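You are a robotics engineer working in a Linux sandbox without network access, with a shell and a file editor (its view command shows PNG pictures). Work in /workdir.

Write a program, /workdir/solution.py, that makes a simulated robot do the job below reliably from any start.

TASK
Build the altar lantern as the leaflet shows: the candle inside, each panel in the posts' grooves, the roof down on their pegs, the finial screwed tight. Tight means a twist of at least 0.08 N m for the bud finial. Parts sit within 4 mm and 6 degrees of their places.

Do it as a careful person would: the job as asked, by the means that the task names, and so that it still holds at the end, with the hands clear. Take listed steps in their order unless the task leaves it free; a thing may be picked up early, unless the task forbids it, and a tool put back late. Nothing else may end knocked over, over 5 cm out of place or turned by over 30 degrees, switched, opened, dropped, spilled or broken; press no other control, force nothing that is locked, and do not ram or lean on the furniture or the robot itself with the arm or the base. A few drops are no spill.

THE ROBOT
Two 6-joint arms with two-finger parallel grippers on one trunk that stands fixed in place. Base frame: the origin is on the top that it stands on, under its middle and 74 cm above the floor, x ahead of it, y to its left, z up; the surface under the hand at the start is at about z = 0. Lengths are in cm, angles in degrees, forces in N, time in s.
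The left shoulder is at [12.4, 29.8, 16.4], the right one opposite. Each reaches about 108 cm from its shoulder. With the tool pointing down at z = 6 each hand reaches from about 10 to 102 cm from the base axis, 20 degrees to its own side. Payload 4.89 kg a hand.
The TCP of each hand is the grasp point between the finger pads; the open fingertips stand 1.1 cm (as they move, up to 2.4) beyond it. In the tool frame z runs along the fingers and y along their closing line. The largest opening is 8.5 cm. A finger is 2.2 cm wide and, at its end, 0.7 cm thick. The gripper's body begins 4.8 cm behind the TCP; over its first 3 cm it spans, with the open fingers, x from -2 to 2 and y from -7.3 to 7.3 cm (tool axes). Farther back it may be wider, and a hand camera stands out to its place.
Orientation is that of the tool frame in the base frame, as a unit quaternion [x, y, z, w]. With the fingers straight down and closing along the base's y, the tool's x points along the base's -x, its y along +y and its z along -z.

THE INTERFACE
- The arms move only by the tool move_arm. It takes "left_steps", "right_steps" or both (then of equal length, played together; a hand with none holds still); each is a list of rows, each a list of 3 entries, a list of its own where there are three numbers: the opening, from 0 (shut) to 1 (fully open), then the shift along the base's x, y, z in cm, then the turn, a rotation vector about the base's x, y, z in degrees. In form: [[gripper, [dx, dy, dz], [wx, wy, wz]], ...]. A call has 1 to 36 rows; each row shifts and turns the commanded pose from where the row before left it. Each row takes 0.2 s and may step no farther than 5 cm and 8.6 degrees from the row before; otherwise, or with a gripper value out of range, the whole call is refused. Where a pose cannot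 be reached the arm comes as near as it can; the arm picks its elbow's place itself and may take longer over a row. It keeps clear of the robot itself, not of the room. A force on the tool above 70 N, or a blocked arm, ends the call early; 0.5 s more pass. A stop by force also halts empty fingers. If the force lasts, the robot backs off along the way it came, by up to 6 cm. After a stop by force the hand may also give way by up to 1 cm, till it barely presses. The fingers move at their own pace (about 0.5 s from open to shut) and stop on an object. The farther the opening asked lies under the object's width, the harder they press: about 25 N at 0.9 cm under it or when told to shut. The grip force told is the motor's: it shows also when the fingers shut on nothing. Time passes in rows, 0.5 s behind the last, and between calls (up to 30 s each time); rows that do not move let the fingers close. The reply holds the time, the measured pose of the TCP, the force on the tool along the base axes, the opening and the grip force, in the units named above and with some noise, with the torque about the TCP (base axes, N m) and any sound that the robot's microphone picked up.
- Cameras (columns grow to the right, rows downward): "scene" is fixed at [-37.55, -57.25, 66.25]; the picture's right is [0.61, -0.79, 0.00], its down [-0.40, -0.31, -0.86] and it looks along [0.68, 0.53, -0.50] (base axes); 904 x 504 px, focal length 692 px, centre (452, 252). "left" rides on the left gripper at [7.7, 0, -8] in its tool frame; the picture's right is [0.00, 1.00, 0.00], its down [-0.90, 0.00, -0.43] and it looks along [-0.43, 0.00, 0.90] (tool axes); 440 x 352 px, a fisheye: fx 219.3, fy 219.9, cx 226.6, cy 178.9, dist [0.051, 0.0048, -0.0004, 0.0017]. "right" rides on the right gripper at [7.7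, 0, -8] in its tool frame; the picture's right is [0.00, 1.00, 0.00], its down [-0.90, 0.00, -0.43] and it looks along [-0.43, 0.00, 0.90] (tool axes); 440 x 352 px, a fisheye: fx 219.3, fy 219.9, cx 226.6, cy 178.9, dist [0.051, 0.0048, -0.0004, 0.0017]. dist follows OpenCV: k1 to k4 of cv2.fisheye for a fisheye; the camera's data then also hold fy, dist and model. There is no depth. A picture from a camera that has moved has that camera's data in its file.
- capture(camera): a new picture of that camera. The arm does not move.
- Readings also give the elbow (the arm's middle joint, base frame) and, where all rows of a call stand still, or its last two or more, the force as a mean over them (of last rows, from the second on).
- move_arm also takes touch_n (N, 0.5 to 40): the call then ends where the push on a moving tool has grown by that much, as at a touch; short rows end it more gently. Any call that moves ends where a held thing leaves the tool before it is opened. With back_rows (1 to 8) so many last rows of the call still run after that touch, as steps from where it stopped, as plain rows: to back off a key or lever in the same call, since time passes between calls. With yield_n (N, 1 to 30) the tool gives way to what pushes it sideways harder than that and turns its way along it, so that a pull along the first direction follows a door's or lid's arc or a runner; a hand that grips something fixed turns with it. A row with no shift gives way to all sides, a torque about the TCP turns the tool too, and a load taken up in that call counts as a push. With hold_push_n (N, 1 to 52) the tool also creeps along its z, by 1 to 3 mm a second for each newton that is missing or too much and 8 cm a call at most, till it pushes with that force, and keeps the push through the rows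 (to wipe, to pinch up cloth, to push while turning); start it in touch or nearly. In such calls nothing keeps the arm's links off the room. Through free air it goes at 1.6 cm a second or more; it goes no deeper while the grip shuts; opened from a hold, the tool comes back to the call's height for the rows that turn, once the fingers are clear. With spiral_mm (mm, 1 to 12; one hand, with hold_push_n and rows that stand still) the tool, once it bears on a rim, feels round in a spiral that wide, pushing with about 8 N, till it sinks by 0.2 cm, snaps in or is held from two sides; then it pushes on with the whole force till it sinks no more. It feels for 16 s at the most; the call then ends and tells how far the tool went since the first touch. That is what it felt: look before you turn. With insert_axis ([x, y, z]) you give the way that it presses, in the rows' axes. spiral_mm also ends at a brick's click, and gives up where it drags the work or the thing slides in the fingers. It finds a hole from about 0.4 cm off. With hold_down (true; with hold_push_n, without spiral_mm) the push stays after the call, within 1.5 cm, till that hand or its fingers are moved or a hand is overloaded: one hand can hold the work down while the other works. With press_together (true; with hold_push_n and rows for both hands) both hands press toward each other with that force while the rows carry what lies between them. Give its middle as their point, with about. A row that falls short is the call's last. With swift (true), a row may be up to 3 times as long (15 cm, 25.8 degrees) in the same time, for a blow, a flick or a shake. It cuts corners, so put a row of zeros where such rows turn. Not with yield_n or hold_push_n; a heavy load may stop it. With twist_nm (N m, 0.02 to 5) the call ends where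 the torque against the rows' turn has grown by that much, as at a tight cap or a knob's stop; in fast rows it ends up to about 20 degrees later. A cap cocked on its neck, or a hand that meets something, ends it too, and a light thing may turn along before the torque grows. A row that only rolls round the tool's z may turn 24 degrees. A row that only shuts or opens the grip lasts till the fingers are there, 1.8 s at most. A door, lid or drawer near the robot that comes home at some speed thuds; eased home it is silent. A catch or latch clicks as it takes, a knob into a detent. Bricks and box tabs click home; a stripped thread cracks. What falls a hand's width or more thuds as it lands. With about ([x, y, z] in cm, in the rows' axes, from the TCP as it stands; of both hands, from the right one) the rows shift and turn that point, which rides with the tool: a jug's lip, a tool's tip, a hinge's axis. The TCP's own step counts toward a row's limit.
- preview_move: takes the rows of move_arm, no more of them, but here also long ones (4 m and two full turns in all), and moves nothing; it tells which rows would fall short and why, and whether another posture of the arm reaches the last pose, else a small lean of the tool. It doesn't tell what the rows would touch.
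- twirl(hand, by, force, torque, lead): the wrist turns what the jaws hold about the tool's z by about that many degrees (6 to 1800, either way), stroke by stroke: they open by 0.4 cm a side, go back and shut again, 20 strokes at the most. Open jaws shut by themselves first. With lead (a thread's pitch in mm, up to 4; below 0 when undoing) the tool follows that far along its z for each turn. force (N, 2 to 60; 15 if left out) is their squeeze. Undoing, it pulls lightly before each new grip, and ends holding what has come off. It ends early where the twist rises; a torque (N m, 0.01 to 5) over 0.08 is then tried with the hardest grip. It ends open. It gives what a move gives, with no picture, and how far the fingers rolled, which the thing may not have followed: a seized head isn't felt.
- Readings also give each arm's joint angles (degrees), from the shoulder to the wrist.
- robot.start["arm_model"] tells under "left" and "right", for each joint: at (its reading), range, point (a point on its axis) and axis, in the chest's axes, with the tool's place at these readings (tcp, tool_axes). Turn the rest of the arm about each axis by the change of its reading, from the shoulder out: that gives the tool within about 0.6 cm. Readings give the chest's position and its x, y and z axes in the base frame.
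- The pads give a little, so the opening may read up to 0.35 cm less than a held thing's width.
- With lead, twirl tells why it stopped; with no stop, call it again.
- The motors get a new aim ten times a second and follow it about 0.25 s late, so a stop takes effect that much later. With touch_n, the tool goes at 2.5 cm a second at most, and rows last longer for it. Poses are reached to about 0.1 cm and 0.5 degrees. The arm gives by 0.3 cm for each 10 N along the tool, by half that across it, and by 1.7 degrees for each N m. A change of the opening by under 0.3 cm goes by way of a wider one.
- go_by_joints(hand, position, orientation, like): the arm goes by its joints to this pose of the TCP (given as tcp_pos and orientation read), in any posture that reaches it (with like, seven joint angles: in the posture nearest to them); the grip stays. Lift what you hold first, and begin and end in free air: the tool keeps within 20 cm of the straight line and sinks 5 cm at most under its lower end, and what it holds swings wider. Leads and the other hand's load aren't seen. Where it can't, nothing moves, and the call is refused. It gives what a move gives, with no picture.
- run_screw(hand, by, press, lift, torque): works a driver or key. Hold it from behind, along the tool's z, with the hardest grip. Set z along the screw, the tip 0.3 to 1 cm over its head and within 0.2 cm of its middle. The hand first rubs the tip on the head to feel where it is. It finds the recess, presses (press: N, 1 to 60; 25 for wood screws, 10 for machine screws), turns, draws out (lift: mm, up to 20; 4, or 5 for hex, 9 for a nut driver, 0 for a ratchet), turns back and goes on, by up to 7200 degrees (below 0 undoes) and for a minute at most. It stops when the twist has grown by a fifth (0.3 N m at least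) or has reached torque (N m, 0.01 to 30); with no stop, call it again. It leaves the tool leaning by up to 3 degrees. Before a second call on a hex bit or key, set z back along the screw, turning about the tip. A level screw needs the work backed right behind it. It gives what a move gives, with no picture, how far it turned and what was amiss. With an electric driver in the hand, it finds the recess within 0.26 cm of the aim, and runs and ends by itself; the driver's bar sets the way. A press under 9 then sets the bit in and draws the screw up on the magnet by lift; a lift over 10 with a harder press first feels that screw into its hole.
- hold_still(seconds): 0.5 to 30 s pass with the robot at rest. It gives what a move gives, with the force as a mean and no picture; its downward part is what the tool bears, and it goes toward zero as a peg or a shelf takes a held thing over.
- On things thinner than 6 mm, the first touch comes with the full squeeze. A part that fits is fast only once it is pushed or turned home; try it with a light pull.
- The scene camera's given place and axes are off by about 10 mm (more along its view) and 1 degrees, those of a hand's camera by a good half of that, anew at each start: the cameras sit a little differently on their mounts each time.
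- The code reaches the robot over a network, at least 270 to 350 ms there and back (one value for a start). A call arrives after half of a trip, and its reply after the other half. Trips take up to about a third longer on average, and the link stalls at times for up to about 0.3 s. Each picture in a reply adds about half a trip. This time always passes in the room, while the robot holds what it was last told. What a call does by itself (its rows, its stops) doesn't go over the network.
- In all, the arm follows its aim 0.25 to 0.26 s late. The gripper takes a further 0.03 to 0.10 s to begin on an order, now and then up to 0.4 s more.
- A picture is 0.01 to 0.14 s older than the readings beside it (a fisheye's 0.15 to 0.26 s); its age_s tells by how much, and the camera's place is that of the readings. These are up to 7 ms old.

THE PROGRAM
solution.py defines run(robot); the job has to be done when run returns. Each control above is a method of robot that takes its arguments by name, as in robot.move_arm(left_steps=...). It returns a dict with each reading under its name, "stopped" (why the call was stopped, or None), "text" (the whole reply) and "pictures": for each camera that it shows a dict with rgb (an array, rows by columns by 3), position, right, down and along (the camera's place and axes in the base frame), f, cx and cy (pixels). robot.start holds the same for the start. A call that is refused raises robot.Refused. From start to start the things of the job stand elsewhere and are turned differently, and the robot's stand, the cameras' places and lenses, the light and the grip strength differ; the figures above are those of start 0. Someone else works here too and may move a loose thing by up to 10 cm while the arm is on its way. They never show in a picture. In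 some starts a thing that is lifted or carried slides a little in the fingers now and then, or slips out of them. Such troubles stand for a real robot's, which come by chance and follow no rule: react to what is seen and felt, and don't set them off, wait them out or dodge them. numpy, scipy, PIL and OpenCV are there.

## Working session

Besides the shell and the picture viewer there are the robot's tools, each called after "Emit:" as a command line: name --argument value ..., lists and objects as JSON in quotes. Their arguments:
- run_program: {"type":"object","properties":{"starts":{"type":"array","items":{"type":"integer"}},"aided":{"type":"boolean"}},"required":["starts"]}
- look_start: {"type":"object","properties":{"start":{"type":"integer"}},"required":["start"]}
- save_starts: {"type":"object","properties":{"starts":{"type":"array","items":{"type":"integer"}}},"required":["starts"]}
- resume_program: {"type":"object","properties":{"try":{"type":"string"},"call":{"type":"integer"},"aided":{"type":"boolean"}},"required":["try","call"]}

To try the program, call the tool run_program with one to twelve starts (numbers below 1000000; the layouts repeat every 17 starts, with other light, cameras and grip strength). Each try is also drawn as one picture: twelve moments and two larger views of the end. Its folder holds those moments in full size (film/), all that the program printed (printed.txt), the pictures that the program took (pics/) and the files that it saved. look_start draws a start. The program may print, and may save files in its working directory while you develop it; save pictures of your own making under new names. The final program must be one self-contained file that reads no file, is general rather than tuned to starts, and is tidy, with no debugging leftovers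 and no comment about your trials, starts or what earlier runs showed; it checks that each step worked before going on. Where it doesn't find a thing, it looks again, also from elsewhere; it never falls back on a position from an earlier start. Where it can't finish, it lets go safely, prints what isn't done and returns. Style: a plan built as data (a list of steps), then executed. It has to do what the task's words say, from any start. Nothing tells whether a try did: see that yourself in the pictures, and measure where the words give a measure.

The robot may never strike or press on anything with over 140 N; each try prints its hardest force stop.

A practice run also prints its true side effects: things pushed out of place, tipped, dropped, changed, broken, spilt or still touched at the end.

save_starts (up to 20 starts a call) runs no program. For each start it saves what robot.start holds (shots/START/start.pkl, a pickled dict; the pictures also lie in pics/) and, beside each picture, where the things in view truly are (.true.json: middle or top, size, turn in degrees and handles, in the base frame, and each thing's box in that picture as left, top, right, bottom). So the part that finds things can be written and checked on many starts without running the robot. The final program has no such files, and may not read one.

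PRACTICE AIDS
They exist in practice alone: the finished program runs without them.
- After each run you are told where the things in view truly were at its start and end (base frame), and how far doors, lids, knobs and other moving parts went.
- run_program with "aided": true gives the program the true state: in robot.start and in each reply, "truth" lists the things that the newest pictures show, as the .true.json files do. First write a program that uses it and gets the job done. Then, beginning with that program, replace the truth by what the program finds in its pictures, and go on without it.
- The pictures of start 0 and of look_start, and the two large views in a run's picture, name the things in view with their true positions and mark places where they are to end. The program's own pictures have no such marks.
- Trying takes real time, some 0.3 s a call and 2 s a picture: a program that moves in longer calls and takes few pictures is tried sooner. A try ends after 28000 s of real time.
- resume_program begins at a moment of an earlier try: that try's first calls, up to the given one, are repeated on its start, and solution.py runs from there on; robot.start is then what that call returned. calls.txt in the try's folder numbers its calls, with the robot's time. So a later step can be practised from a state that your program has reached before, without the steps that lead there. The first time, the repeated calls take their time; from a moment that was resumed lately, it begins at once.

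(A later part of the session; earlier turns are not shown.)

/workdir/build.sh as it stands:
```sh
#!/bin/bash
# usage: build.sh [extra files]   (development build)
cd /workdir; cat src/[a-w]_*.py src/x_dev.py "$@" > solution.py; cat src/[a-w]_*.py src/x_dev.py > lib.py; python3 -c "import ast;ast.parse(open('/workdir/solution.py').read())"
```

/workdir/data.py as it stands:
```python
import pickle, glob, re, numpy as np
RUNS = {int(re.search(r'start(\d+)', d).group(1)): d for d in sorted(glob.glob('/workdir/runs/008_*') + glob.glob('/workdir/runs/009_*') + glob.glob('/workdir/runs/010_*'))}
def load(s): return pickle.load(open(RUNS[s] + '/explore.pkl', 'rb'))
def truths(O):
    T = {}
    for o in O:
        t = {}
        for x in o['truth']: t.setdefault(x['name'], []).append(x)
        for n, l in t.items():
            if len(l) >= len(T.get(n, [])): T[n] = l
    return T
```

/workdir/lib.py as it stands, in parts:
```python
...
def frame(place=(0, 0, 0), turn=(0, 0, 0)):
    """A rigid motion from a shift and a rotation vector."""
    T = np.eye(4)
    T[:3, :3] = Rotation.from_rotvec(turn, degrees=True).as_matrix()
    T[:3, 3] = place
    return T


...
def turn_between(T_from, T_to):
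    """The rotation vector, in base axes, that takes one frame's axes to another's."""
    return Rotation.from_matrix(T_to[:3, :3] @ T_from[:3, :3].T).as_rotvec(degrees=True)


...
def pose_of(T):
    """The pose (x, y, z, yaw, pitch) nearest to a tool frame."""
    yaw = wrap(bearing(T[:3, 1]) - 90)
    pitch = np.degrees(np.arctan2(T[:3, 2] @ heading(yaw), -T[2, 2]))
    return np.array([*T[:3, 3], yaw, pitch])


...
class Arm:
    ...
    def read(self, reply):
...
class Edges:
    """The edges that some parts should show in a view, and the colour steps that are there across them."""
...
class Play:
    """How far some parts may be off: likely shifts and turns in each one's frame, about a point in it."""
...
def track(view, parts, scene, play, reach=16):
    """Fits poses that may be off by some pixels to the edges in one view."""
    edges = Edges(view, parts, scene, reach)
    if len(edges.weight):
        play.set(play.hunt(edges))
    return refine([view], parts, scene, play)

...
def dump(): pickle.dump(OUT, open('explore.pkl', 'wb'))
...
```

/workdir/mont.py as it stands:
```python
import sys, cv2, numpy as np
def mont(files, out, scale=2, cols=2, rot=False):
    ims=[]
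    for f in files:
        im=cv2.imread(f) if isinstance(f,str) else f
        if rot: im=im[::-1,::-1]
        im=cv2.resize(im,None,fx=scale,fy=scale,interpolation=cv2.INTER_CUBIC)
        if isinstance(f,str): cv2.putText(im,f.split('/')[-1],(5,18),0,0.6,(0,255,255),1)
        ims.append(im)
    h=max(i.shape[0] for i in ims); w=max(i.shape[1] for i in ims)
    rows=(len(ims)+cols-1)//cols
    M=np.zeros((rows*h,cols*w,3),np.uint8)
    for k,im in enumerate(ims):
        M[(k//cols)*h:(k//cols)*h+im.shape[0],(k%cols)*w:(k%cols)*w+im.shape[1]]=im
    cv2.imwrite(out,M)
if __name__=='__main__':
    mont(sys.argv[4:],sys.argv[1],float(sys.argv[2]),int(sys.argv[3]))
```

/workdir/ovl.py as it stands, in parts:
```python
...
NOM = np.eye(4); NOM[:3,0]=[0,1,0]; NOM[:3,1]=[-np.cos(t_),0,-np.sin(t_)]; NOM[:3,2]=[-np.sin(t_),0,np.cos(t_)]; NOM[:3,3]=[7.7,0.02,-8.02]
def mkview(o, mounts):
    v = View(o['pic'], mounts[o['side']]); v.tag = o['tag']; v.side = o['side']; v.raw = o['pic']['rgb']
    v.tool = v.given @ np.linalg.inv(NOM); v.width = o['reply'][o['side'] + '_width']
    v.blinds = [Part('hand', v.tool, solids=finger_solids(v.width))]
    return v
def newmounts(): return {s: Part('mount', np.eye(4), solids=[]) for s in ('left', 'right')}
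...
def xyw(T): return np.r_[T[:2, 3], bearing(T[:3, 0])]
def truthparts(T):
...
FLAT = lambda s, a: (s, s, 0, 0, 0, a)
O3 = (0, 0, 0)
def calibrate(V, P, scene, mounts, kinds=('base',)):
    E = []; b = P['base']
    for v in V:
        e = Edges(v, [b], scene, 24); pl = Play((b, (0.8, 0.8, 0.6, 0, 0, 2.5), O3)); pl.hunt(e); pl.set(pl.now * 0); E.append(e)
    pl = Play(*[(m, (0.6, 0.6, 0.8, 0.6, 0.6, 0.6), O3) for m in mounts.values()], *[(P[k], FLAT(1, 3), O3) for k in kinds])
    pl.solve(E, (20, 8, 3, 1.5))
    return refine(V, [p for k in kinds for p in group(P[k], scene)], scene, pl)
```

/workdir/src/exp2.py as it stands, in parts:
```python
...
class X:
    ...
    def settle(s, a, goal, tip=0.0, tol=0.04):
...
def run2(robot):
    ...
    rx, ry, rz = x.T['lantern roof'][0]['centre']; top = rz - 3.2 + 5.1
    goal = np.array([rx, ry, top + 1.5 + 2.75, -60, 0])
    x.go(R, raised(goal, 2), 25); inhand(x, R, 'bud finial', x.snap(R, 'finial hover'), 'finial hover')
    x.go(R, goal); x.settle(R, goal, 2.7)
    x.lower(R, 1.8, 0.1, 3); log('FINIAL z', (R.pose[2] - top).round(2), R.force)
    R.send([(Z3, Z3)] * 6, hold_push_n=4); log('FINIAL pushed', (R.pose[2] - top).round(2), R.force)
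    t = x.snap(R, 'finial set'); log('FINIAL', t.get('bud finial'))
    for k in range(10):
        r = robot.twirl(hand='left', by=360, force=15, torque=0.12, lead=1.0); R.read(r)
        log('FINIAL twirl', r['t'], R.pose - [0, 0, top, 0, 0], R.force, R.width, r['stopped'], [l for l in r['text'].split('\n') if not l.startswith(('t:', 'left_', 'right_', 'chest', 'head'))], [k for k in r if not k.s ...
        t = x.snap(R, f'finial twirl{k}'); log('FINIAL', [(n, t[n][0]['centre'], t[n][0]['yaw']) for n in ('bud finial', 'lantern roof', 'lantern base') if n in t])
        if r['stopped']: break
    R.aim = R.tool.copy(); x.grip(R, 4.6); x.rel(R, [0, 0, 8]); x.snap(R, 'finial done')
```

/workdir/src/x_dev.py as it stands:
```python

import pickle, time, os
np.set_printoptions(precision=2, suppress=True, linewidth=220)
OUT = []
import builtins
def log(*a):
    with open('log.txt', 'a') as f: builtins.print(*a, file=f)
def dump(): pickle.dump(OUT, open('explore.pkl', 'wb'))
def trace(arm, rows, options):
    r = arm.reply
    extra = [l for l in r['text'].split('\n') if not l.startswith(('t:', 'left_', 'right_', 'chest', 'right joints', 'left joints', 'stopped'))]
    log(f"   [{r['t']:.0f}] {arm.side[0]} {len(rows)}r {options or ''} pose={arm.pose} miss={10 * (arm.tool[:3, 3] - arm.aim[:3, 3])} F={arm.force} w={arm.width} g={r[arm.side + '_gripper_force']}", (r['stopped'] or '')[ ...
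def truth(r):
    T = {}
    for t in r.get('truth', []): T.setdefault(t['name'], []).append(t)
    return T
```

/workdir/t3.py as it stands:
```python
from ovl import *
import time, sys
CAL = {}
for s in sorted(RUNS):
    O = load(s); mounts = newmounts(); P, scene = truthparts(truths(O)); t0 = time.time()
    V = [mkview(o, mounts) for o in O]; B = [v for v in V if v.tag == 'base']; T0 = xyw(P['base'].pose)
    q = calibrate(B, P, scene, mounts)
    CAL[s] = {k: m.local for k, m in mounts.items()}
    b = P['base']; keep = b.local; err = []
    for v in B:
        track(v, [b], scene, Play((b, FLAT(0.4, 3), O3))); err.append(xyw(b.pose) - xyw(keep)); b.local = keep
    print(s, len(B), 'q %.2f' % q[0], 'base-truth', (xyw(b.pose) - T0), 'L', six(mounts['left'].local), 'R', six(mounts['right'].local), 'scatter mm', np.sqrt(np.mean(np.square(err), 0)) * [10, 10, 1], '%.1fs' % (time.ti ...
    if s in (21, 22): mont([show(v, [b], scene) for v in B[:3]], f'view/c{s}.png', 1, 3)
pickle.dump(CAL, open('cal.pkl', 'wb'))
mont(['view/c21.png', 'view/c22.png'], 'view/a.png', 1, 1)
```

```bash
cd /workdir && grep -v settle runs/015_start174/log.txt | cut -c1-420 | tail -36
```

```text
   [22] l 3r  pose=[ 22.87 -26.5    9.78 -90.17   0.08] miss=[-0.32  0.99  0.3 ] F=[-0.4 -0.6 -0.4] w=4.63 g=0.0  ['head pan, tilt: [-1.6, 62.1]']
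   [24] l 2r  pose=[ 22.94 -26.62   9.79 -90.17   0.1 ] miss=[0.2  0.13 0.35] F=[ 0.   0.3 -0.2] w=4.63 g=0.1  ['head pan, tilt: [-1.6, 62.1]']
   [27] l 14r {'touch_n': 5} pose=[ 22.94 -26.65   2.73 -90.17   0.1 ] miss=[ 0.2  -0.17 -0.25] F=[ 0.  -0.1  0. ] w=4.63 g=0.0  ['head pan, tilt: [-1.6, 62.1]']
   [28] l 2r  pose=[ 22.94 -26.58   2.77 -90.17   0.27] miss=[0.47 0.18 0.15] F=[-0.3 -1.   0.4] w=4.63 g=0.2  ['head pan, tilt: [-1.6, 62.1]']
   [30] l 2r  pose=[ 22.94 -26.57   2.76 -90.17   0.1 ] miss=[0.74 0.41 0.05] F=[-0.1  0.1  0.6] w=4.63 g=0.0  ['head pan, tilt: [-1.6, 62.1]']
   [31] l 2r  pose=[ 22.83 -26.57   2.76 -90.17   0.1 ] miss=[-0.09  0.62  0.05] F=[-0.4 -0.4 -0.5] w=4.63 g=0.1  ['head pan, tilt: [-1.6, 62.1]']
   [32] l 2r  pose=[ 22.88 -26.65   2.74 -90.17   0.1 ] miss=[-0.09  0.03 -0.15] F=[ 0.2  1.1 -0.7] w=4.63 g=0.1  ['head pan, tilt: [-1.6, 62.1]']
   [33] l 2r  pose=[ 22.88 -26.65   2.74 -90.17   0.1 ] miss=[-0.24 -0.32 -0.15] F=[-0.8 -0.3 -0.2] w=4.63 g=0.0  ['head pan, tilt: [-1.6, 62.1]']
   [35] l 2r  pose=[ 22.88 -26.53   2.77 -90.17   0.27] miss=[-0.24  0.88  0.15] F=[ 0.4 -0.1  0.3] w=2.65 g=34.9  ['head pan, tilt: [-1.6, 62.1]']
   [38] l 6r  pose=[ 22.88 -26.6   12.77 -90.17   0.24] miss=[-0.18  0.19  0.11] F=[0.7 0.7 0.6] w=2.65 g=34.7  ['head pan, tilt: [-1.6, 62.1]']
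INHAND finial lifted [-0.01  0.02  0.67] yaw -0.8 tilt 1 w 2.65
   [42] l 15r  pose=[ 39.65 -23.67  11.32 -60.11   0.08] miss=[ 0.52  0.3  -0.3 ] F=[ 0.3 -0.2 -1.5] w=2.65 g=35.3  ['head pan, tilt: [-1.6, 62.1]']
INHAND finial hover [ 0.01 -0.05  0.72] yaw -0.9 tilt 0 w 2.65
   [44] l 3r  pose=[ 39.66 -23.7    9.44 -60.11   0.08] miss=[0.6  0.01 0.9 ] F=[0.3 0.  0. ] w=2.65 g=34.8  ['head pan, tilt: [-1.6, 62.1]']
   [45] l 2r  pose=[ 39.59 -23.71   9.42 -60.11   0.08] miss=[ 0.13 -0.12  0.43] F=[0.2 0.2 0.1] w=2.65 g=34.8  ['head pan, tilt: [-1.6, 62.1]']
   [48] l 18r {'touch_n': 3} pose=[ 39.55 -23.7    8.57 -60.11  -0.02] miss=[-0.27 -0.02  9.93] F=[ 0.3 -1.   0.3] w=2.65 g=35.0 stopped in row 10 (left hand): the force on the tool changed by as much as was asked; the commanded pose now lies on the row's line, as far along as t ['head pan, tilt: [-1.6, 62.1]']
FINIAL z 3.47 [ 0.3 -1.   0.3]
   [50] l 6r {'hold_push_n': 4} pose=[ 39.55 -23.7    8.56 -60.11  -0.02] miss=[-0.27 -0.02 -0.1 ] F=[-0.9  1.3  3.9] w=2.65 g=34.5  ['head pan, tilt: [-1.6, 62.1]']
FINIAL pushed 3.46 [-0.9  1.3  3.9]
FINIAL [{'name': 'bud finial', 'centre': [39.5, -23.7, 7.9], 'size': [2.8, 2.7, 4.1], 'yaw': -61.0, 'tilt': 0, 'foot_top_z': [5.8, 9.9]}]
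FINIAL twirl 77.9 [ 39.57 -23.73   3.42 -60.01  -0.06] [-0.9  0.6 -0.1] 4.08 None ['fingers rolled: 360.0', 'strokes: 4'] ['stopped', 'text', 't', 'chest position', 'chest axes', 'head pan, tilt', 'fingers rolled', 'strokes', 'truth', 'pictures']
FINIAL [('bud finial', [39.5, -23.7, 7.8], -61.0), ('lantern roof', [39.5, -23.7, 3.2], -86.0), ('lantern base', [38.0, -1.2, 2.0], 1.0)]
FINIAL twirl 105.6 [ 39.65 -23.5    3.33 -60.42  -0.38] [ 0.4  0.6 -0.1] 4.08 None ['fingers rolled: 360.0', 'strokes: 4'] ['stopped', 'text', 't', 'chest position', 'chest axes', 'head pan, tilt', 'fingers rolled', 'strokes', 'truth', 'pictures']
FINIAL [('bud finial', [39.6, -23.6, 7.7], -61.0), ('lantern roof', [39.6, -23.6, 3.2], -89.0), ('lantern base', [38.0, -1.2, 2.0], 1.0)]
FINIAL twirl 133.9 [ 39.65 -23.46   3.28 -60.82  -0.78] [ 0.3 -0.6 -0.2] 4.08 None ['fingers rolled: 360.0', 'strokes: 4'] ['stopped', 'text', 't', 'chest position', 'chest axes', 'head pan, tilt', 'fingers rolled', 'strokes', 'truth', 'pictures']
FINIAL [('bud finial', [39.6, -23.5, 7.6], -62.0), ('lantern roof', [39.6, -23.5, 3.2], -91.0), ('lantern base', [38.0, -1.2, 2.0], 1.0)]
FINIAL twirl 161.4 [ 39.51 -23.47   3.2  -60.51  -0.57] [-0.4  1.3  1.3] 4.08 None ['fingers rolled: 360.0', 'strokes: 4'] ['stopped', 'text', 't', 'chest position', 'chest axes', 'head pan, tilt', 'fingers rolled', 'strokes', 'truth', 'pictures']
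FINIAL [('bud finial', [39.4, -23.4, 7.5], -61.0), ('lantern roof', [39.4, -23.4, 3.2], -93.0), ('lantern base', [38.0, -1.2, 2.0], 1.0)]
FINIAL twirl 189.7 [ 39.57 -23.37   3.23 -60.81  -0.34] [ 0.1 -1.2  0.7] 4.08 None ['fingers rolled: 360.0', 'strokes: 4'] ['stopped', 'text', 't', 'chest position', 'chest axes', 'head pan, tilt', 'fingers rolled', 'strokes', 'truth', 'pictures']
FINIAL [('bud finial', [39.5, -23.4, 7.4], -62.0), ('lantern roof', [39.5, -23.4, 3.2], -95.0), ('lantern base', [38.0, -1.2, 2.0], 1.0)]
FINIAL twirl 218.3 [ 39.6  -23.41   3.27 -60.9   -0.4 ] [-0.7  1.   0.4] 4.08 None ['fingers rolled: 360.0', 'strokes: 4'] ['stopped', 'text', 't', 'chest position', 'chest axes', 'head pan, tilt', 'fingers rolled', 'strokes', 'truth', 'pictures']
FINIAL [('bud finial', [39.4, -23.4, 7.3], -62.0), ('lantern roof', [39.4, -23.4, 3.2], -97.0), ('lantern base', [38.0, -1.2, 2.0], 1.0)]
FINIAL twirl 244.4 [ 39.54 -23.37   3.3  -27.72  -2.  ] [-0.3  0.2  0.7] 4.08 the twist at the wrist rose to the torque asked for ['fingers rolled: 144.0', 'strokes: 4', 'stopped: the twist at the wrist rose to the torque asked for'] ['stopped', 'text', 't', 'chest position', 'chest axes', 'head pan, tilt', 'fingers rolled', 'strokes', 'truth', 'pictures']
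FINIAL [('bud finial', [39.4, -23.4, 7.3], 157.0), ('lantern roof', [39.4, -23.4, 3.2], 130.0), ('lantern base', [38.0, -1.2, 2.0], 1.0)]
   [246] l 2r  pose=[ 39.54 -23.36   8.4  -27.72  -2.  ] miss=[ 0.   0.1 -0.1] F=[ 0.4  0.2 -0.1] w=4.56 g=0.0  ['head pan, tilt: [-1.6, 62.1]']
   [248] l 5r  pose=[ 39.54 -23.4   16.42 -27.72  -1.89] miss=[ 0.  -0.3  0.1] F=[0.4 1.3 0.6] w=4.56 g=0.0  ['head pan, tilt: [-1.6, 62.1]']
```

```bash
cd /workdir && python3 - <<'EOF'
s = open('src/exp2.py').read()
s = s.replace("        r = robot.twirl(", "        if k:\n            R.aim = R.tool.copy(); x.settle(R, [goal[0], goal[1], top + 3.45 - 0.1 * min(k, 6), goal[3], 0], tol=0.06)\n        r = robot.twirl(")
open('src/exp2.py', 'w').write(s)
s = open('src/x_dev.py').read()
s = s.replace("'stopped'))]", "'stopped', 'head pan'))]")
open('src/x_dev.py', 'w').write(s)
EOF
./build.sh src/exp2.py && echo ok
```

```text
ok
```

Emit:
run_program --starts '[208,225,242]' --aided true

```text
start 208: the program ran to its end; ended at 829 s after 389 calls; force stops 0; side effects: none; picture: runs/016_start208/film.png
truly, at the start (base frame, cm): lantern base middle [38.0, -1.2, 2.0], turned 1.0 degrees; battery candle middle [24.5, -11.0, 3.1], turned -25.0 degrees; lantern post middle [20.3, 20.7, 7.0], turned 14.0 degrees; pierced panel middle [39.2, 34.8, 5.4], turned 0.0 degrees; lantern post middle [24.8, 21.8, 7.0], turned 14.0 degrees; pierced panel middle [39.2, 31.8, 5.4], turned 0.0 degrees; lantern post middle [21.4, 16.3, 7.0], turned 14.0 degrees; pierced panel middle [39.2, 28.8, 5.4], turned 0.0 degrees; lantern post middle [25.9, 17.4, 7.0], turned 14.0 degrees; pierced panel middle [39.1, 25.8, 5.4], turned 0.0 degrees; lantern post middle [22.5, 12.0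, 7.0], turned 14.0 degrees; pierced panel middle [39.1, 22.8, 5.4], turned 0.0 degrees; lantern post middle [27.0, 13.1, 7.0], turned 14.0 degrees; pierced panel middle [39.1, 19.8, 5.4], turned 0.0 degrees; lantern roof middle [39.6, -23.7, 3.2], turned -86.0 degrees; bud finial middle [22.9, -26.6, 2.1], turned -91.0 degrees
truly, at the end (base frame, cm): lantern base middle [38.0, -1.2, 2.0], turned 1.0 degrees; lantern post middle [31.4, -1.2, 7.8], turned -179.0 degrees; lantern post middle [34.7, -6.9, 7.8], turned -120.0 degrees; pierced panel middle [38.0, -6.9, 8.2], turned 0.0 degrees; lantern post middle [41.3, -6.9, 7.8], turned -60.0 degrees; pierced panel middle [33.0, -4.0, 8.2], turned -59.0 degrees; lantern post middle [34.7, 4.5, 7.8], turned 121.0 degrees; pierced panel middle [33.0, 1.7, 8.2], turned -120.0 degrees; lantern roof middle [38.0, -1.1, 16.5], turned -59.0 degrees; bud finial middle [38.0, -1.1, 20.6], turned -62.0 degrees; lantern leaflet middle [58.8, 13.1, 13.3], turned -92.0 degrees; post block middle [23.6, 16.9, 1.2], turned -76.0 degrees; panel block middle [39.1, 27.3, 1.1], turned -91.0 degrees

start 225: the program ran to its end; ended at 904 s after 421 calls; force stops 0; side effects: none; picture: runs/016_start225/film.png
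truly, at the start (base frame, cm): lantern base middle [38.0, -1.2, 2.0], turned 1.0 degrees; battery candle middle [24.5, -11.0, 3.1], turned -25.0 degrees; pierced panel middle [39.2, 34.8, 5.4], turned 0.0 degrees; lantern post middle [24.8, 21.8, 7.0], turned 14.0 degrees; pierced panel middle [39.2, 31.8, 5.4], turned 0.0 degrees; pierced panel middle [39.2, 28.8, 5.4], turned 0.0 degrees; lantern post middle [25.9, 17.4, 7.0], turned 14.0 degrees; pierced panel middle [39.1, 25.8, 5.4], turned 0.0 degrees; lantern post middle [22.5, 12.0, 7.0], turned 14.0 degrees; pierced panel middle [39.1, 22.8, 5.4], turned 0.0 degrees; lantern post middle [27.0, 13.1, 7.0], turned 14.0 degrees; pierced panel middle [39.1, 19.8, 5.4], turned 0.0 degrees; lantern roof middle [39.6, -23.7, 3.2], turned -86.0 degrees; bud finial middle [22.9, -26.6, 2.1], turned -91.0 degrees; lantern leaflet middle [58.8, 13.1, 13.3], turned -92.0 degrees; speed pedal middle [56.6, 76.0, 2.5], turned -90.0 degrees
truly, at the end (base frame, cm): lantern base middle [38.0, -1.3, 2.0], turned 0.0 degrees; lantern post middle [31.4, -1.3, 7.8], turned -180.0 degrees; pierced panel middle [37.2, -12.5, 1.8], turned -73.0 degrees; lantern post middle [34.7, -7.0, 7.8], turned -120.0 degrees; pierced panel middle [45.8, -13.2, 0.3], turned 60.0 degrees; lantern post middle [48.2, -8.0, 2.5], turned 139.0 degrees; pierced panel middle [33.0, -4.2, 8.2], turned -60.0 degrees; lantern post middle [34.7, 4.4, 7.8], turned 120.0 degrees; pierced panel middle [33.0, 1.5, 8.2], turned -119.0 degrees; lantern post middle [41.3, 4.4, 7.8], turned 60.0 degrees; pierced panel middle [38.0, 4.4, 8.2], turned 0.0 degrees; lantern roof middle [38.0, -1.3, 16.5], turned -60.0 degrees; bud finial middle [38.0,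 -1.3, 20.6], turned -63.0 degrees; lantern leaflet middle [58.8, 13.1, 13.3], turned -92.0 degrees; post block middle [23.7, 16.9, 1.2], turned -76.0 degrees; panel block middle [39.2, 27.2, 1.1], turned -90.0 degrees

start 242: the program crashed; ended at 454 s after 269 calls; force stops 0; side effects: none; picture: runs/016_start242/film.png
truly, at the start (base frame, cm): lantern base middle [38.0, -1.2, 2.0], turned 1.0 degrees; battery candle middle [24.5, -11.0, 3.1], turned -25.0 degrees; lantern post middle [20.3, 20.7, 7.0], turned 14.0 degrees; pierced panel middle [39.2, 34.8, 5.4], turned 0.0 degrees; lantern post middle [24.8, 21.8, 7.0], turned 14.0 degrees; pierced panel middle [39.2, 31.8, 5.4], turned 0.0 degrees; lantern post middle [21.4, 16.3, 7.0], turned 14.0 degrees; pierced panel middle [39.2, 28.8, 5.4], turned 0.0 degrees; lantern post middle [25.9, 17.4, 7.0], turned 14.0 degrees; pierced panel middle [39.1, 25.8, 5.4], turned 0.0 degrees; lantern post middle [22.5, 12.0, 7.0], turned 14.0 degrees; pierced panel middle [39.1, 22.8, 5.4], turned 0.0 degrees; lantern post middle [27.0, 13.1, 7.0], turned 14.0 degrees; pierced panel middle [39.1, 19.8, 5.4], turned 0.0 degrees; lantern roof middle [39.6, -23.7, 3.2], turned -86.0 degrees; bud finial middle [22.9, -26.6, 2.1], turned -91.0 degrees
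truly, at the end (base frame, cm): lantern base middle [38.0, -1.2, 2.0], turned 0.0 degrees; battery candle middle [38.0, -1.2, 6.3], turned -25.0 degrees; lantern post middle [31.4, -1.2, 7.8], turned -180.0 degrees; pierced panel middle [39.2, 34.8, 5.4], turned 0.0 degrees; lantern post middle [34.7, -6.9, 7.8], turned -119.0 degrees; pierced panel middle [39.2, 31.8, 5.4], turned 0.0 degrees; lantern post middle [41.3, -6.8, 7.8], turned -59.0 degrees; pierced panel middle [39.2, 28.9, 5.4], turned 0.0 degrees; lantern post middle [34.6, 4.5, 7.8], turned 120.0 degrees; pierced panel middle [33.0, 1.6, 8.2], turned -119.0 degrees; lantern post middle [41.2, 4.6, 7.8], turned 60.0 degrees; pierced panel middle [37.9, 4.6, 8.2], turned 1.0 degrees; lantern post middle [44.6, -1.1, 7.8], turned 0.0 degrees; pierced panel middle [42.9, 1.7, 8.2], turned -60.0 degrees; lantern roof middle [39.6, -23.7, 3.2], turned -86.0 degrees; bud finial middle [22.9, -26.6, 2.1], turned -91.0 degrees
Traceback (most recent call last):
  File "solution.py", line 687, in run
    try: run2(robot)
         ~~~~^^^^^^^
  File "solution.py", line 759, in run2
    x.go(L, raised(target(), 0.5), 25); inhand(x, L, 'pierced panel', x.snap(L, f'panel{k} hover'), f'panel{k} hover')
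    ~~~~^^^^^^^^^^^^^^^^^^^^^^^^^^^^^^
  File "solution.py", line 657, in go
    a.follow(a.legs(a.pose, goal, height, False), rest=rest)
    ~~~~~~~~^^^^^^^^^^^^^^^^^^^^^^^^^^^^^^^^^^^^^^^^^^^^^^^^
  File "solution.py", line 289, in follow
    raise Trouble(f'the {self.side} arm fell short of its aim')
<run_path>.Trouble: the left arm fell short of its aim
```

```bash
cd /workdir && for s in 208 225; do grep -E "^FINIAL" runs/016_start$s/log.txt | cut -c1-200 | sed -e "s/\['stopped', 'text'.*//"; done; echo; grep -E "^(POST|PANEL|MOVED|BASE|ROOF [zp])" runs/016_start225/log.txt | tr '\n' ';' | cut -c1-1500; echo; grep -v settle runs/016_start242/log.txt | tail -7 | cut -c1-330
```

```text
FINIAL z 3.57 [ 0.1  0.5 -0.2]
FINIAL pushed 3.57 [-1.  -0.3  5. ]
FINIAL [{'name': 'bud finial', 'centre': [37.9, -1.1, 21.2], 'size': [2.8, 2.7, 4.1], 'yaw': -61.0, 'tilt': 0, 'foot_top_z': [19.1, 23.2]}]
FINIAL twirl 667.3 [ 38.04  -1.2    3.41 -59.71   0.07] [ 0.1  0.2 -0.3] 4.09 None ['fingers rolled: 360.0', 'strokes: 4'] 
FINIAL [('bud finial', [38.0, -1.1, 21.1], -61.0), ('lantern roof', [38.0, -1.1, 16.5], -60.0), ('lantern base', [38.0, -1.2, 2.0], 1.0)]
FINIAL twirl 695.8 [ 38.    -1.25   3.34 -59.96  -0.53] [0.5 0.4 0.8] 4.09 None ['fingers rolled: 360.0', 'strokes: 4'] 
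FINIAL [('bud finial', [38.0, -1.2, 21.0], -61.0), ('lantern roof', [38.0, -1.2, 16.5], -60.0), ('lantern base', [38.0, -1.2, 2.0], 1.0)]
FINIAL twirl 725.2 [ 37.99  -1.2    3.28 -60.06   0.58] [-0.5 -0.1  0.1] 4.06 None ['fingers rolled: 360.0', 'strokes: 4'] 
FINIAL [('bud finial', [38.0, -1.2, 20.9], -60.0), ('lantern roof', [38.0, -1.2, 16.5], -60.0), ('lantern base', [38.0, -1.2, 2.0], 1.0)]
FINIAL twirl 754.5 [ 37.97  -1.19   3.23 -59.96   0.37] [-0.3 -0.8  0. ] 4.05 None ['fingers rolled: 360.0', 'strokes: 4'] 
FINIAL [('bud finial', [38.0, -1.2, 20.8], -60.0), ('lantern roof', [38.0, -1.2, 16.5], -60.0), ('lantern base', [38.0, -1.2, 2.0], 1.0)]
FINIAL twirl 782.5 [ 38.01  -1.24   3.2  -59.96   1.04] [ 0.2  0.3 -0.6] 4.05 None ['fingers rolled: 360.0', 'strokes: 4'] 
FINIAL [('bud finial', [38.0, -1.2, 20.7], -60.0), ('lantern roof', [38.0, -1.2, 16.5], -59.0), ('lantern base', [38.0, -1.2, 2.0], 1.0)]
FINIAL twirl 824.0 [ 38.03  -1.2    3.1  -60.47  -0.53] [-0.3  1.   0.4] 4.09 the twist at the wrist rose to the torque asked for ['fingers rolled: 313.0', 'strokes: 5', 'stopped: the twist at the wri
FINIAL [('bud finial', [38.0, -1.1, 20.6], -62.0), ('lantern roof', [38.0, -1.1, 16.5], -59.0), ('lantern base', [38.0, -1.2, 2.0], 1.0)]
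FINIAL z 3.49 [0.4 0.6 0.3]
FINIAL pushed 3.49 [0.2 0.6 5.4]
FINIAL [{'name': 'bud finial', 'centre': [38.1, -1.4, 22.2], 'size': [2.8, 2.7, 4.1], 'yaw': -61.0, 'tilt': 0, 'foot_top_z': [20.1, 24.2]}]
FINIAL twirl 740.4 [ 38.13  -1.39   3.44 -60.13   0.2 ] [-0.7  0.4 -0.9] 4.08 None ['fingers rolled: 360.0', 'strokes: 4'] 
FINIAL [('bud finial', [38.1, -1.4, 22.1], -60.0), ('lantern roof', [38.1, -1.4, 17.5], -55.0), ('lantern base', [38.0, -1.3, 2.0], 0.0)]
FINIAL twirl 770.4 [ 38.    -1.42   3.32 -60.03  -0.67] [-0.1  0.1 -0.2] 4.06 None ['fingers rolled: 360.0', 'strokes: 4'] 
FINIAL [('bud finial', [38.0, -1.5, 22.0], -59.0), ('lantern roof', [38.0, -1.5, 17.5], -55.0), ('lantern base', [38.0, -1.3, 2.0], 0.0)]
FINIAL twirl 799.8 [ 37.84  -1.53   3.22 -60.13   0.4 ] [0.2 0.6 0.7] 4.11 None ['fingers rolled: 360.0', 'strokes: 4'] 
FINIAL [('bud finial', [38.0, -1.4, 20.9], -59.0), ('lantern roof', [38.0, -1.4, 16.5], -60.0), ('lantern base', [38.0, -1.3, 2.0], 0.0)]
FINIAL twirl 831.8 [ 37.97  -1.35   3.12 -60.13   0.14] [-0.8  0.5  0.7] 4.0 None ['fingers rolled: 360.0', 'strokes: 4'] 
FINIAL [('bud finial', [37.9, -1.4, 20.8], -59.0), ('lantern roof', [37.9, -1.4, 16.5], -60.0), ('lantern base', [38.0, -1.3, 2.0], 0.0)]
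FINIAL twirl 861.4 [ 37.99  -1.42   3.09 -60.44  -0.49] [-1.  -0.3 -0.6] 3.92 None ['fingers rolled: 360.0', 'strokes: 4'] 
FINIAL [('bud finial', [38.0, -1.4, 20.7], -58.0), ('lantern roof', [38.0, -1.4, 16.5], -60.0), ('lantern base', [38.0, -1.3, 2.0], 0.0)]
FINIAL twirl 899.5 [ 38.02  -1.31   3.07 -63.21  -0.02] [ 1.2 -0.2 -0.6] 3.92 the twist at the wrist rose to the torque asked for ['fingers rolled: 313.0', 'strokes: 5', 'stopped: the twist at the wri
FINIAL [('bud finial', [38.0, -1.3, 20.6], -63.0), ('lantern roof', [38.0, -1.3, 16.5], -60.0), ('lantern base', [38.0, -1.3, 2.0], 0.0)]

BASE MOVED [38.02 -1.19  0.75] [37.9 -1.3  1. ];POST 0 z 12.8;POST 1 z 14.72;POST pushed 1 z 14.71;POST spiral 1 z 12.8;BASE MOVED [37.9 -1.3  1. ] [38.  -1.3  0. ];POST 2 z 14.59;POST pushed 2 z 14.54;POST spiral 2 z 14.29;POST 3 z 14.65;POST pushed 3 z 14.64;POST spiral 3 z 14.53;POST 4 z 14.48;POST pushed 4 z 12.78;POST 5 z 14.68;POST pushed 5 z 14.67;POST spiral 5 z 12.72;PANEL entry 0 z 21.33 False;PANEL down 0 z 12.42 [-1.   0.2  0. ];PANEL entry 1 z 21.41 False;PANEL down 1 z 12.42 [-0.7  0.5  0.4];PANEL entry 2 z 21.4 False;PANEL down 2 z 12.37 [0.7 0.3 0.4];PANEL entry 3 z 21.49 False;PANEL down 3 z 12.45 [-0.2 -0.5  0.6];PANEL entry 4 z 22.62 True;PANEL wiggled 4 z 22.63;PANEL spiral 4 z 22.63;PANEL down 4 z 22.6 [0.5 0.7 0.1];PANEL pushed 4 z 22.58;PANEL entry 5 z 21.24 False;PANEL down 5 z 13.7 [-0.1  0.5  1.9];PANEL pushed 5 z 13.65;ROOF z 20.35 [-0.2  0.4 -2.5];ROOF pushed 8 20.35 [0. 1. 4.];ROOF pushed 16 20.34 [-0.2 -0.7 14. ];

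   [441] l 2r  pose=[39.18 28.84  9.61 -0.52  0.08] miss=[ 0.63  0.24 -0.07] F=[-0.9  0.4  0.1] w=1.67 g=0.1  
   [443] l 2r  pose=[39.17 28.84  9.61 -0.52  0.08] miss=[ 0.69  0.53 -0.07] F=[ 0.6 -0.2 -0.4] w=1.67 g=0.1  
   [444] l 2r  pose=[39.19 28.84  9.72 -0.52  0.08] miss=[0.89 0.53 1.03] F=[ 0.9 -0.4  1.7] w=0.5 g=37.1  
   [447] l 7r  pose=[39.17 28.81 12.66 -0.52  0.08] miss=[0.68 0.22 0.42] F=[0.3 0.2 0. ] w=0.5 g=36.8  
   [449] l 8r  pose=[39.19 28.75 24.04 -0.52  0.31] miss=[  0.88  -0.38 -15.78] F=[ 0.3  0.6 -0.8] w=0.0 g=32.3 stopped in row 8 (left hand): the held thing left the tool; the commanded pose is now the measured one 
INHAND panel3 lifted [ 0.09  0.25 18.64] yaw 0.5 tilt 0 w 0.0
   [453] l 13r  pose=[ 33.26  -4.06  22.58 -59.49   0.33] miss=[  1.38   0.8  -16.4 ] F=[-0.3 -0.4  0.9] w=0.0 g=32.0  
```

```bash
cd /workdir && ./build.sh && python3 t3.py | cut -c1-200
```

```text
17 4 q 0.95 base-truth [-0.09  0.01  0.73] L [0. 0. 0. 0. 0. 0.] R [-0.11  0.01 -0.26 -0.01  0.4  -0.03] scatter mm [0.14 0.13 0.02] 2.2s
18 8 q 0.96 base-truth [0.13 0.03 0.82] L [-0.22  0.34 -0.52  0.27  0.15 -0.19] R [-0.07  0.09  0.55  0.23  0.95  0.19] scatter mm [0.17 0.13 0.03] 3.5s
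19 8 q 0.96 base-truth [-0.04 -0.01  0.42] L [ 0.55  0.35 -0.86 -0.64  0.42  0.13] R [-0.65 -0.01 -1.73 -0.38 -0.28 -0.41] scatter mm [0.11 0.27 0.02] 3.5s
20 8 q 0.96 base-truth [0.04 0.05 0.19] L [-0.08  0.17 -0.02  0.25 -0.7   0.74] R [-0.17  0.18  0.79  0.31 -0.33 -0.04] scatter mm [0.23 0.15 0.04] 3.6s
21 8 q 0.96 base-truth [-0.06  0.11 -0.66] L [ 0.35  0.4  -0.89  0.65 -0.    0.03] R [0.47 0.26 0.66 0.55 0.47 0.21] scatter mm [0.11 0.25 0.03] 3.8s
22 6 q 0.95 base-truth [-0.03  0.07 -0.53] L [-0.25  0.37  0.12  0.65 -0.33 -0.12] R [ 0.16  0.74  0.64 -0.04 -0.69  0.13] scatter mm [0.1  0.11 0.05] 3.1s
23 8 q 0.95 base-truth [0.04 0.02 0.26] L [ 0.08  0.58 -0.98  0.27  0.55 -0.14] R [-0.17  0.35 -0.22 -0.    0.63 -0.23] scatter mm [0.16 0.14 0.04] 3.9s
24 8 q 0.95 base-truth [-0.07 -0.07 -0.52] L [ 0.27  0.07 -0.4   0.24  0.07  0.1 ] R [ 0.25 -0.3   0.74  0.04  0.04 -0.47] scatter mm [0.1  0.31 0.03] 4.6s
25 8 q 0.97 base-truth [ 0.06 -0.02  0.17] L [ 0.19  0.86  0.28  0.11  0.88 -0.25] R [-0.24  0.76 -0.76  0.2  -0.32  0.17] scatter mm [0.11 0.22 0.02] 3.6s
26 8 q 0.96 base-truth [ 0.03  0.01 -0.34] L [-0.31 -0.15 -0.07 -0.37  0.03 -0.47] R [-0.22  0.3   0.48 -0.12  0.14 -0.38] scatter mm [0.14 0.19 0.03] 3.5s
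27 4 q 0.97 base-truth [-0.03  0.08 -0.41] L [0. 0. 0. 0. 0. 0.] R [-0.12  0.31  0.17  0.11  0.55  0.23] scatter mm [0.03 0.1  0.03] 2.2s
28 8 q 0.95 base-truth [ 0.08  0.06 -0.02] L [ 0.36 -0.05 -0.72  0.49 -0.03 -0.12] R [-0.24  0.21 -0.8   0.4  -0.14  0.39] scatter mm [0.13 0.2  0.03] 4.0s
29 8 q 0.96 base-truth [-0.06 -0.06 -0.1 ] L [-0.19  0.3  -0.25  0.19  0.1  -0.41] R [ 0.35 -0.14  0.05  0.7  -0.05 -0.14] scatter mm [0.19 0.24 0.02] 4.1s
30 8 q 0.96 base-truth [-0.    0.04 -0.2 ] L [-0.29  0.43 -0.02 -0.46  0.11  0.32] R [ 0.61  0.23 -0.84 -0.35  0.07  0.07] scatter mm [0.19 0.22 0.04] 4.1s
31 4 q 0.97 base-truth [ 0.05 -0.09 -1.14] L [0. 0. 0. 0. 0. 0.] R [ 0.48  0.81  0.65  0.03 -0.27 -0.  ] scatter mm [0.08 0.18 0.01] 2.9s
32 8 q 0.94 base-truth [-0.11  0.03 -0.03] L [-0.08 -0.23 -1.29  0.11 -0.43  0.05] R [ 0.11 -0.13  0.48  0.32 -0.75  0.38] scatter mm [0.24 0.29 0.02] 3.8s
33 8 q 0.96 base-truth [-0.08  0.1   0.18] L [ 0.3  -0.07 -0.1  -0.07  0.21 -0.36] R [-0.5  -0.38 -0.26  0.34  0.13 -0.49] scatter mm [0.15 0.2  0.03] 3.7s
```

```bash
cd /workdir && cat > t4.py <<'EOF'
from ovl import *
import time, sys
CAL = {}
for s in sorted(RUNS):
    O = load(s); mounts = newmounts(); P, scene = truthparts(truths(O)); t0 = time.time()
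    V = [mkview(o, mounts) for o in O]; B = [v for v in V if v.tag == 'base']; T0 = xyw(P['base'].pose)
    b = P['base']; more = []
    for v in V:
        if v.tag == 'base': continue
        e = Edges(v, [b], scene, 5)
        if e.weight.sum() < 60: continue
        keep = b.local; q = track(v, [b], scene, Play((b, (0.8, 0.8, 0.6, 0, 0, 2.5), O3)), 24); b.local = keep
        if q[0] > 0.7: more.append(v)
    q = calibrate(B + more, P, scene, mounts)
    CAL[s] = {k: m.local for k, m in mounts.items()}
    keep = b.local; err = []
    for v in B + more:
        track(v, [b], scene, Play((b, FLAT(0.4, 3), O3))); err.append(xyw(b.pose) - xyw(keep)); b.local = keep
    bias = {k: np.median([np.r_[v.tool[:3, 3] - o['reply'][k + '_tcp_pos']] for v, o in zip(V, O) if v.side == k], 0) for k in mounts}
    print(s, len(B), len(more), 'q %.2f' % q[0], 'base-truth', (xyw(b.pose) - T0), 'bias', *bias.values(), 'scatter mm', np.sqrt(np.mean(np.square(err), 0)) * [10, 10, 1], 'chest', np.mean([o['reply']['chest position'] for o in O], 0))
pickle.dump(CAL, open('cal.pkl', 'wb'))
EOF
python3 t4.py | cut -c1-200
```

```text
17 4 10 q 0.94 base-truth [-0.09  0.02  0.35] bias [-0.04  0.02  0.  ] [-0.06 -0.01  0.02] scatter mm [0.46 0.54 0.21] chest [ 0.    0.   16.41]
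18 8 14 q 0.92 base-truth [0.14 0.04 0.32] bias [ 0.04 -0.01 -0.  ] [0.08 0.01 0.02] scatter mm [0.41 0.32 0.19] chest [ 0.   -0.01 16.4 ]
19 8 16 q 0.93 base-truth [-0.04 -0.01  0.49] bias [-0.05 -0.05  0.01] [ 0.13 -0.08 -0.28] scatter mm [0.19 0.28 0.16] chest [ 0.   -0.01 16.41]
20 8 16 q 0.93 base-truth [0.04 0.04 0.52] bias [-0.01  0.03  0.  ] [-0.04  0.02  0.01] scatter mm [0.33 0.42 0.07] chest [-0.02  0.02 16.39]
21 8 15 q 0.92 base-truth [-0.06  0.11 -0.48] bias [ 0.02  0.03 -0.  ] [0.   0.08 0.01] scatter mm [0.33 0.31 0.11] chest [-0.02 -0.01 16.39]
22 6 14 q 0.92 base-truth [-0.03  0.08 -0.32] bias [-0.02  0.03 -0.  ] [-0.05  0.06  0.01] scatter mm [0.22 0.3  0.08] chest [ 0.02  0.02 16.41]
23 8 13 q 0.92 base-truth [0.04 0.02 0.33] bias [ 0.03 -0.02  0.  ] [0.08 0.02 0.02] scatter mm [0.44 0.39 0.16] chest [-0.01  0.01 16.39]
24 8 15 q 0.92 base-truth [-0.07 -0.08 -0.32] bias [-0.05 -0.02  0.  ] [-0.04 -0.07  0.01] scatter mm [0.41 0.42 0.13] chest [ 0.    0.01 16.4 ]
25 8 13 q 0.94 base-truth [ 0.05 -0.02 -0.02] bias [ 0.02  0.   -0.02] [ 0.06  0.04 -0.  ] scatter mm [0.26 0.2  0.07] chest [-0.01  0.   16.4 ]
26 8 14 q 0.93 base-truth [ 0.03  0.   -0.1 ] bias [ 0.04 -0.03  0.  ] [0.06 0.01 0.  ] scatter mm [0.27 0.26 0.11] chest [ 0.01  0.01 16.4 ]
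27 4 9 q 0.95 base-truth [-0.02  0.09 -0.42] bias [ 0.01  0.03 -0.03] [-0.    0.07  0.01] scatter mm [0.21 0.28 0.12] chest [ 0.    0.   16.42]
28 8 15 q 0.93 base-truth [0.09 0.06 0.33] bias [0.03 0.02 0.01] [0.01 0.07 0.02] scatter mm [0.39 0.27 0.09] chest [-0.01 -0.01 16.41]
29 8 14 q 0.92 base-truth [-0.06 -0.07  0.04] bias [-0.04 -0.05  0.  ] [-0.02 -0.07  0.01] scatter mm [0.27 0.26 0.11] chest [-0.02  0.   16.4 ]
30 8 9 q 0.94 base-truth [-0.    0.05 -0.  ] bias [-0.02  0.03 -0.01] [-0.05  0.02  0.02] scatter mm [0.34 0.66 0.09] chest [-0.02 -0.02 16.4 ]
31 4 8 q 0.95 base-truth [ 0.04 -0.09 -0.47] bias [-0.02 -0.04  0.01] [ 0.04 -0.07 -0.02] scatter mm [0.15 0.22 0.23] chest [ 0.   0.  16.4]
32 8 10 q 0.90 base-truth [-0.11  0.04 -0.09] bias [-0.04  0.02  0.01] [-0.06 -0.03  0.02] scatter mm [0.36 0.45 0.13] chest [-0.02  0.   16.4 ]
33 8 14 q 0.94 base-truth [-0.08  0.1  -0.15] bias [-0.    0.04 -0.01] [-0.02  0.04 -0.  ] scatter mm [0.27 0.25 0.18] chest [ 0.    0.02 16.39]
```

```bash
cd /workdir && cat > t5.py <<'EOF'
from ovl import *
for s in (18, 31):
    O = load(s); mounts = newmounts()
    for o in O[::2]:
        v = mkview(o, mounts); k = v.side
        R = np.eye(4); R[:3, :3] = Rotation.from_quat(o['reply'][k + '_orientation']).as_matrix(); R[:3, 3] = o['reply'][k + '_tcp_pos']
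        print(s, k[0], pose_of(R), 'd mm', 10 * (v.tool[:3, 3] - R[:3, 3]), 'rot', turn_between(R, v.tool), o['reply'][k + '_orientation'], o['pic']['position'])
EOF
python3 t5.py | cut -c1-200
```

```text
18 l [ 50.06  40.68  41.96 -13.89  -0.11] d mm [ 0.42 -0.17 -0.08] rot [ 0.04 -0.07 -0.05] [0.121, 0.993, 0.0, -0.001] [42.64 42.53 49.98]
18 l [  50.05   40.82   41.95 -138.78    0.03] d mm [ 0.31 -0.11 -0.35] rot [ 0.05 -0.14  0.03] [0.936, 0.352, -0.001, -0.002] [55.89 45.84 49.95]
18 r [ 43.66 -19.12  41.98 108.64  -0.13] d mm [0.65 0.42 0.22] rot [ 0.03 -0.09 -0.03] [0.812, -0.583, 0.0, 0.002] [ 46.17 -26.36  50.04]
18 r [ 16.29 -25.18  37.11   0.34   0.11] d mm [ 0.56 -0.06  0.16] rot [ 0.08 -0.08  0.1 ] [-0.003, 1.0, -0.001, 0.001] [  8.62 -25.22  45.12]
18 r [ 27.48 -15.17  16.9    0.     0.11] d mm [1.09 0.25 0.18] rot [ 0.02 -0.09 -0.03] [0.0, 1.0, 0.001, 0.001] [ 19.86 -15.14  24.91]
18 r [ 32.93 -15.36  17.01 169.9    0.  ] d mm [ 0.69  0.48 -0.24] rot [ 0.09 -0.12  0.03] [0.996, -0.088, 0.0, 0.0] [ 40.56 -16.69  25.02]
18 r [ 26.73 -34.61  20.24  -0.11   0.11] d mm [ 0.58 -0.02  0.18] rot [ 0.06 -0.02 -0.02] [0.001, 1.0, 0.003, 0.001] [ 19.07 -34.63  28.26]
18 r [  8.87 -24.59  19.18  -0.23  -0.  ] d mm [ 0.72 -0.14  0.42] rot [-0.01 -0.01  0.02] [0.002, 1.0, 0.001, 0.0] [  1.24 -24.57  27.24]
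18 l [ 27.68 -14.91  16.77  -0.    -0.11] d mm [ 0.68 -0.13  0.08] rot [ 0.  -0.1  0. ] [0.0, 1.0, 0.001, -0.001] [ 20.05 -14.92  24.8 ]
18 l [  32.78  -14.42   16.94 -169.9     0.23] d mm [ 0.56  0.45 -0.01] rot [ 0.06 -0.16  0.  ] [0.996, 0.088, -0.002, 0.0] [ 40.43 -13.05  24.95]
18 l [ 7.16 13.04 24.1   0.11  0.11] d mm [ 0.65 -0.16  0.24] rot [0.11 0.01 0.02] [-0.001, 1.0, 0.0, 0.001] [-0.49 13.01 32.13]
18 l [26.21 18.16 22.6   0.   -0.23] d mm [ 0.38 -0.37 -0.01] rot [ 0.12 -0.07 -0.03] [0.0, 1.0, 0.0, -0.002] [18.57 18.13 30.64]
31 l [ 49.81  37.72  42.   -17.61   0.  ] d mm [ 0.07 -0.37 -0.16] rot [-0.03  0.13  0.03] [0.153, 0.988, 0.0, 0.0] [42.5  40.03 50.02]
31 l [  49.95   37.75   41.96 -142.66   -0.04] d mm [-0.33 -0.17  0.31] rot [-0.05  0.11  0.01] [0.947, 0.32, 0.0, -0.001] [56.07 42.38 50.  ]
31 r [ 44.72 -20.98  41.96 105.85  -0.14] d mm [ 1.01 -0.87 -0.1 ] rot [-0.11  0.06 -0.02] [0.798, -0.603, 0.0, 0.002] [ 46.93 -28.44  50.  ]
31 r [ 16.18 -24.97  37.09   0.23  -0.11] d mm [-0.01 -0.66 -0.1 ] rot [0.01 0.03 0.06] [-0.002, 1.0, -0.001, -0.001] [  8.5  -25.04  45.12]
31 r [20.97 -9.79 16.89 -0.23  0.11] d mm [ 0.22 -0.64 -0.28] rot [0.   0.1  0.09] [0.002, 1.0, -0.001, 0.001] [13.29 -9.8  24.88]
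31 r [ 26.1  -10.3   16.87 170.02  -0.01] d mm [ 1.13 -0.38 -0.26] rot [-0.01  0.04 -0.04] [0.996, -0.087, 0.0, 0.001] [ 33.8  -11.68  24.86]
31 r [ 27.18 -30.37  20.23   0.11   0.11] d mm [-0.04 -0.79 -0.24] rot [-0.07  0.07  0.04] [-0.001, 1.0, 0.0, 0.001] [ 19.47 -30.44  28.22]
```

```bash
cd /workdir && cat >> ovl.py <<'EOF'
def reading(o):
    k = o['side']; R = np.eye(4); R[:3, :3] = Rotation.from_quat(o['reply'][k + '_orientation']).as_matrix(); R[:3, 3] = o['reply'][k + '_tcp_pos']; return R
def debias(V, O, raw=False):
    d = np.array([np.r_[reading(o)[:3, 3] - v.tool[:3, 3], turn_between(v.tool, reading(o))] for v, o in zip(V, O)])
    m = np.median(d, 0)
    for v, o in zip(V, O):
        v.tool[:3, 3] += m[:3]; v.tool[:3, :3] = frame(turn=m[3:])[:3, :3] @ v.tool[:3, :3]
        if raw: v.tool[:] = reading(o)
        v.given = v.tool @ NOM
    return m, 1.5 * np.median(np.abs(d - m), 0)
EOF
sed -i 's/; B = \[v for v in V/; m, sd = debias(V, O, len(sys.argv) > 1); B = [v for v in V/; s/'"'bias', \*bias.values(), "'/'"'bias', m, sd, "'/; s/, .chest., np.mean.*$/)/' t4.py; python3 t4.py | cut -c1-200; python3 t4.py raw | cut -c1-50,130-200 | head -8
```

```text
17 4 10 q 0.94 base-truth [-0.04 -0.    0.32] bias [ 0.05  0.   -0.01 -0.08  0.01  0.03] [0.02 0.03 0.02 0.03 0.03 0.06] scatter mm [0.45 0.48 0.2 ]
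18 8 14 q 0.92 base-truth [0.05 0.02 0.32] bias [-0.06  0.01 -0.01 -0.06  0.08 -0.02] [0.03 0.02 0.02 0.05 0.05 0.05] scatter mm [0.31 0.23 0.19]
19 8 16 q 0.93 base-truth [0.   0.04 0.48] bias [ 0.02  0.05  0.14 -0.   -0.07  0.02] [0.08 0.05 0.22 0.03 0.03 0.05] scatter mm [0.19 0.27 0.13]
20 8 16 q 0.93 base-truth [0.05 0.03 0.53] bias [ 0.02 -0.03 -0.01  0.05  0.05 -0.06] [0.03 0.01 0.01 0.04 0.04 0.05] scatter mm [0.3  0.34 0.06]
21 8 15 q 0.92 base-truth [-0.06  0.05 -0.48] bias [-0.01 -0.05 -0.   -0.02 -0.06  0.02] [0.02 0.03 0.02 0.02 0.04 0.05] scatter mm [0.29 0.32 0.09]
22 6 14 q 0.93 base-truth [ 0.    0.04 -0.32] bias [ 0.03 -0.04 -0.    0.01  0.   -0.02] [0.03 0.02 0.01 0.04 0.05 0.04] scatter mm [0.22 0.3  0.08]
23 8 13 q 0.92 base-truth [-0.02 -0.    0.31] bias [-0.06  0.   -0.02 -0.08  0.01  0.07] [0.04 0.04 0.02 0.03 0.04 0.05] scatter mm [0.4  0.25 0.16]
24 8 15 q 0.92 base-truth [-0.02 -0.02 -0.3 ] bias [ 0.05  0.04 -0.    0.07 -0.    0.14] [0.02 0.04 0.01 0.04 0.05 0.05] scatter mm [0.4  0.42 0.14]
25 8 13 q 0.94 base-truth [ 0.02 -0.04 -0.02] bias [-0.05 -0.03  0.01 -0.   -0.04 -0.03] [0.04 0.03 0.02 0.03 0.03 0.06] scatter mm [0.25 0.19 0.07]
26 8 14 q 0.93 base-truth [-0.03  0.04 -0.1 ] bias [-0.05  0.02 -0.    0.05  0.01 -0.05] [0.02 0.03 0.02 0.06 0.04 0.04] scatter mm [0.25 0.33 0.11]
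27 4 9 q 0.95 base-truth [-0.04  0.03 -0.44] bias [-0.   -0.06 -0.    0.    0.04 -0.03] [0.02 0.02 0.03 0.06 0.03 0.03] scatter mm [0.16 0.27 0.1 ]
28 8 15 q 0.93 base-truth [0.05 0.04 0.34] bias [-0.02 -0.04 -0.02  0.08  0.05 -0.08] [0.02 0.03 0.01 0.04 0.07 0.05] scatter mm [0.32 0.31 0.09]
29 8 14 q 0.92 base-truth [-0.03  0.01  0.06] bias [ 0.03  0.06 -0.01  0.06 -0.01  0.01] [0.02 0.02 0.01 0.03 0.05 0.05] scatter mm [0.28 0.28 0.1 ]
30 8 9 q 0.94 base-truth [ 0.02 -0.02 -0.03] bias [ 0.04 -0.03 -0.01 -0.13  0.03 -0.01] [0.02 0.03 0.03 0.04 0.04 0.05] scatter mm [0.23 0.32 0.11]
31 4 8 q 0.95 base-truth [ 0.04 -0.02 -0.47] bias [-0.02  0.06  0.01  0.02 -0.04 -0.03] [0.04 0.04 0.02 0.04 0.02 0.05] scatter mm [0.17 0.21 0.22]
32 8 10 q 0.90 base-truth [-0.07  0.04 -0.08] bias [ 0.06  0.   -0.01 -0.    0.06  0.01] [0.02 0.03 0.01 0.05 0.05 0.03] scatter mm [0.27 0.4  0.12]
33 8 14 q 0.94 base-truth [-0.05  0.04 -0.15] bias [ 0.01 -0.04  0.01 -0.04 -0.04 -0.05] [0.02 0.02 0.02 0.06 0.06 0.03] scatter mm [0.3  0.23 0.18]
17 4 10 q 0.94 base-truth [-0.04  0.01  0.27] biasmm [0.54 0.39 0.25]
18 8 14 q 0.93 base-truth [ 0.03 -0.    0.34] biasmm [0.31 0.32 0.18]
19 8 16 q 0.94 base-truth [0.   0.04 0.43] bias [ [0.38 0.36 0.14]
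20 8 16 q 0.92 base-truth [0.05 0.03 0.55] bias [ [0.38 0.51 0.11]
21 8 15 q 0.93 base-truth [-0.05  0.03 -0.39] biasmm [0.36 0.32 0.1 ]
22 6 14 q 0.93 base-truth [ 0.    0.02 -0.3 ] biasmm [0.29 0.39 0.09]
23 8 13 q 0.93 base-truth [-0.01 -0.    0.28] biasmm [0.59 0.55 0.16]
24 8 15 q 0.92 base-truth [-0.03 -0.03 -0.3 ] biasmm [0.33 0.32 0.09]
```

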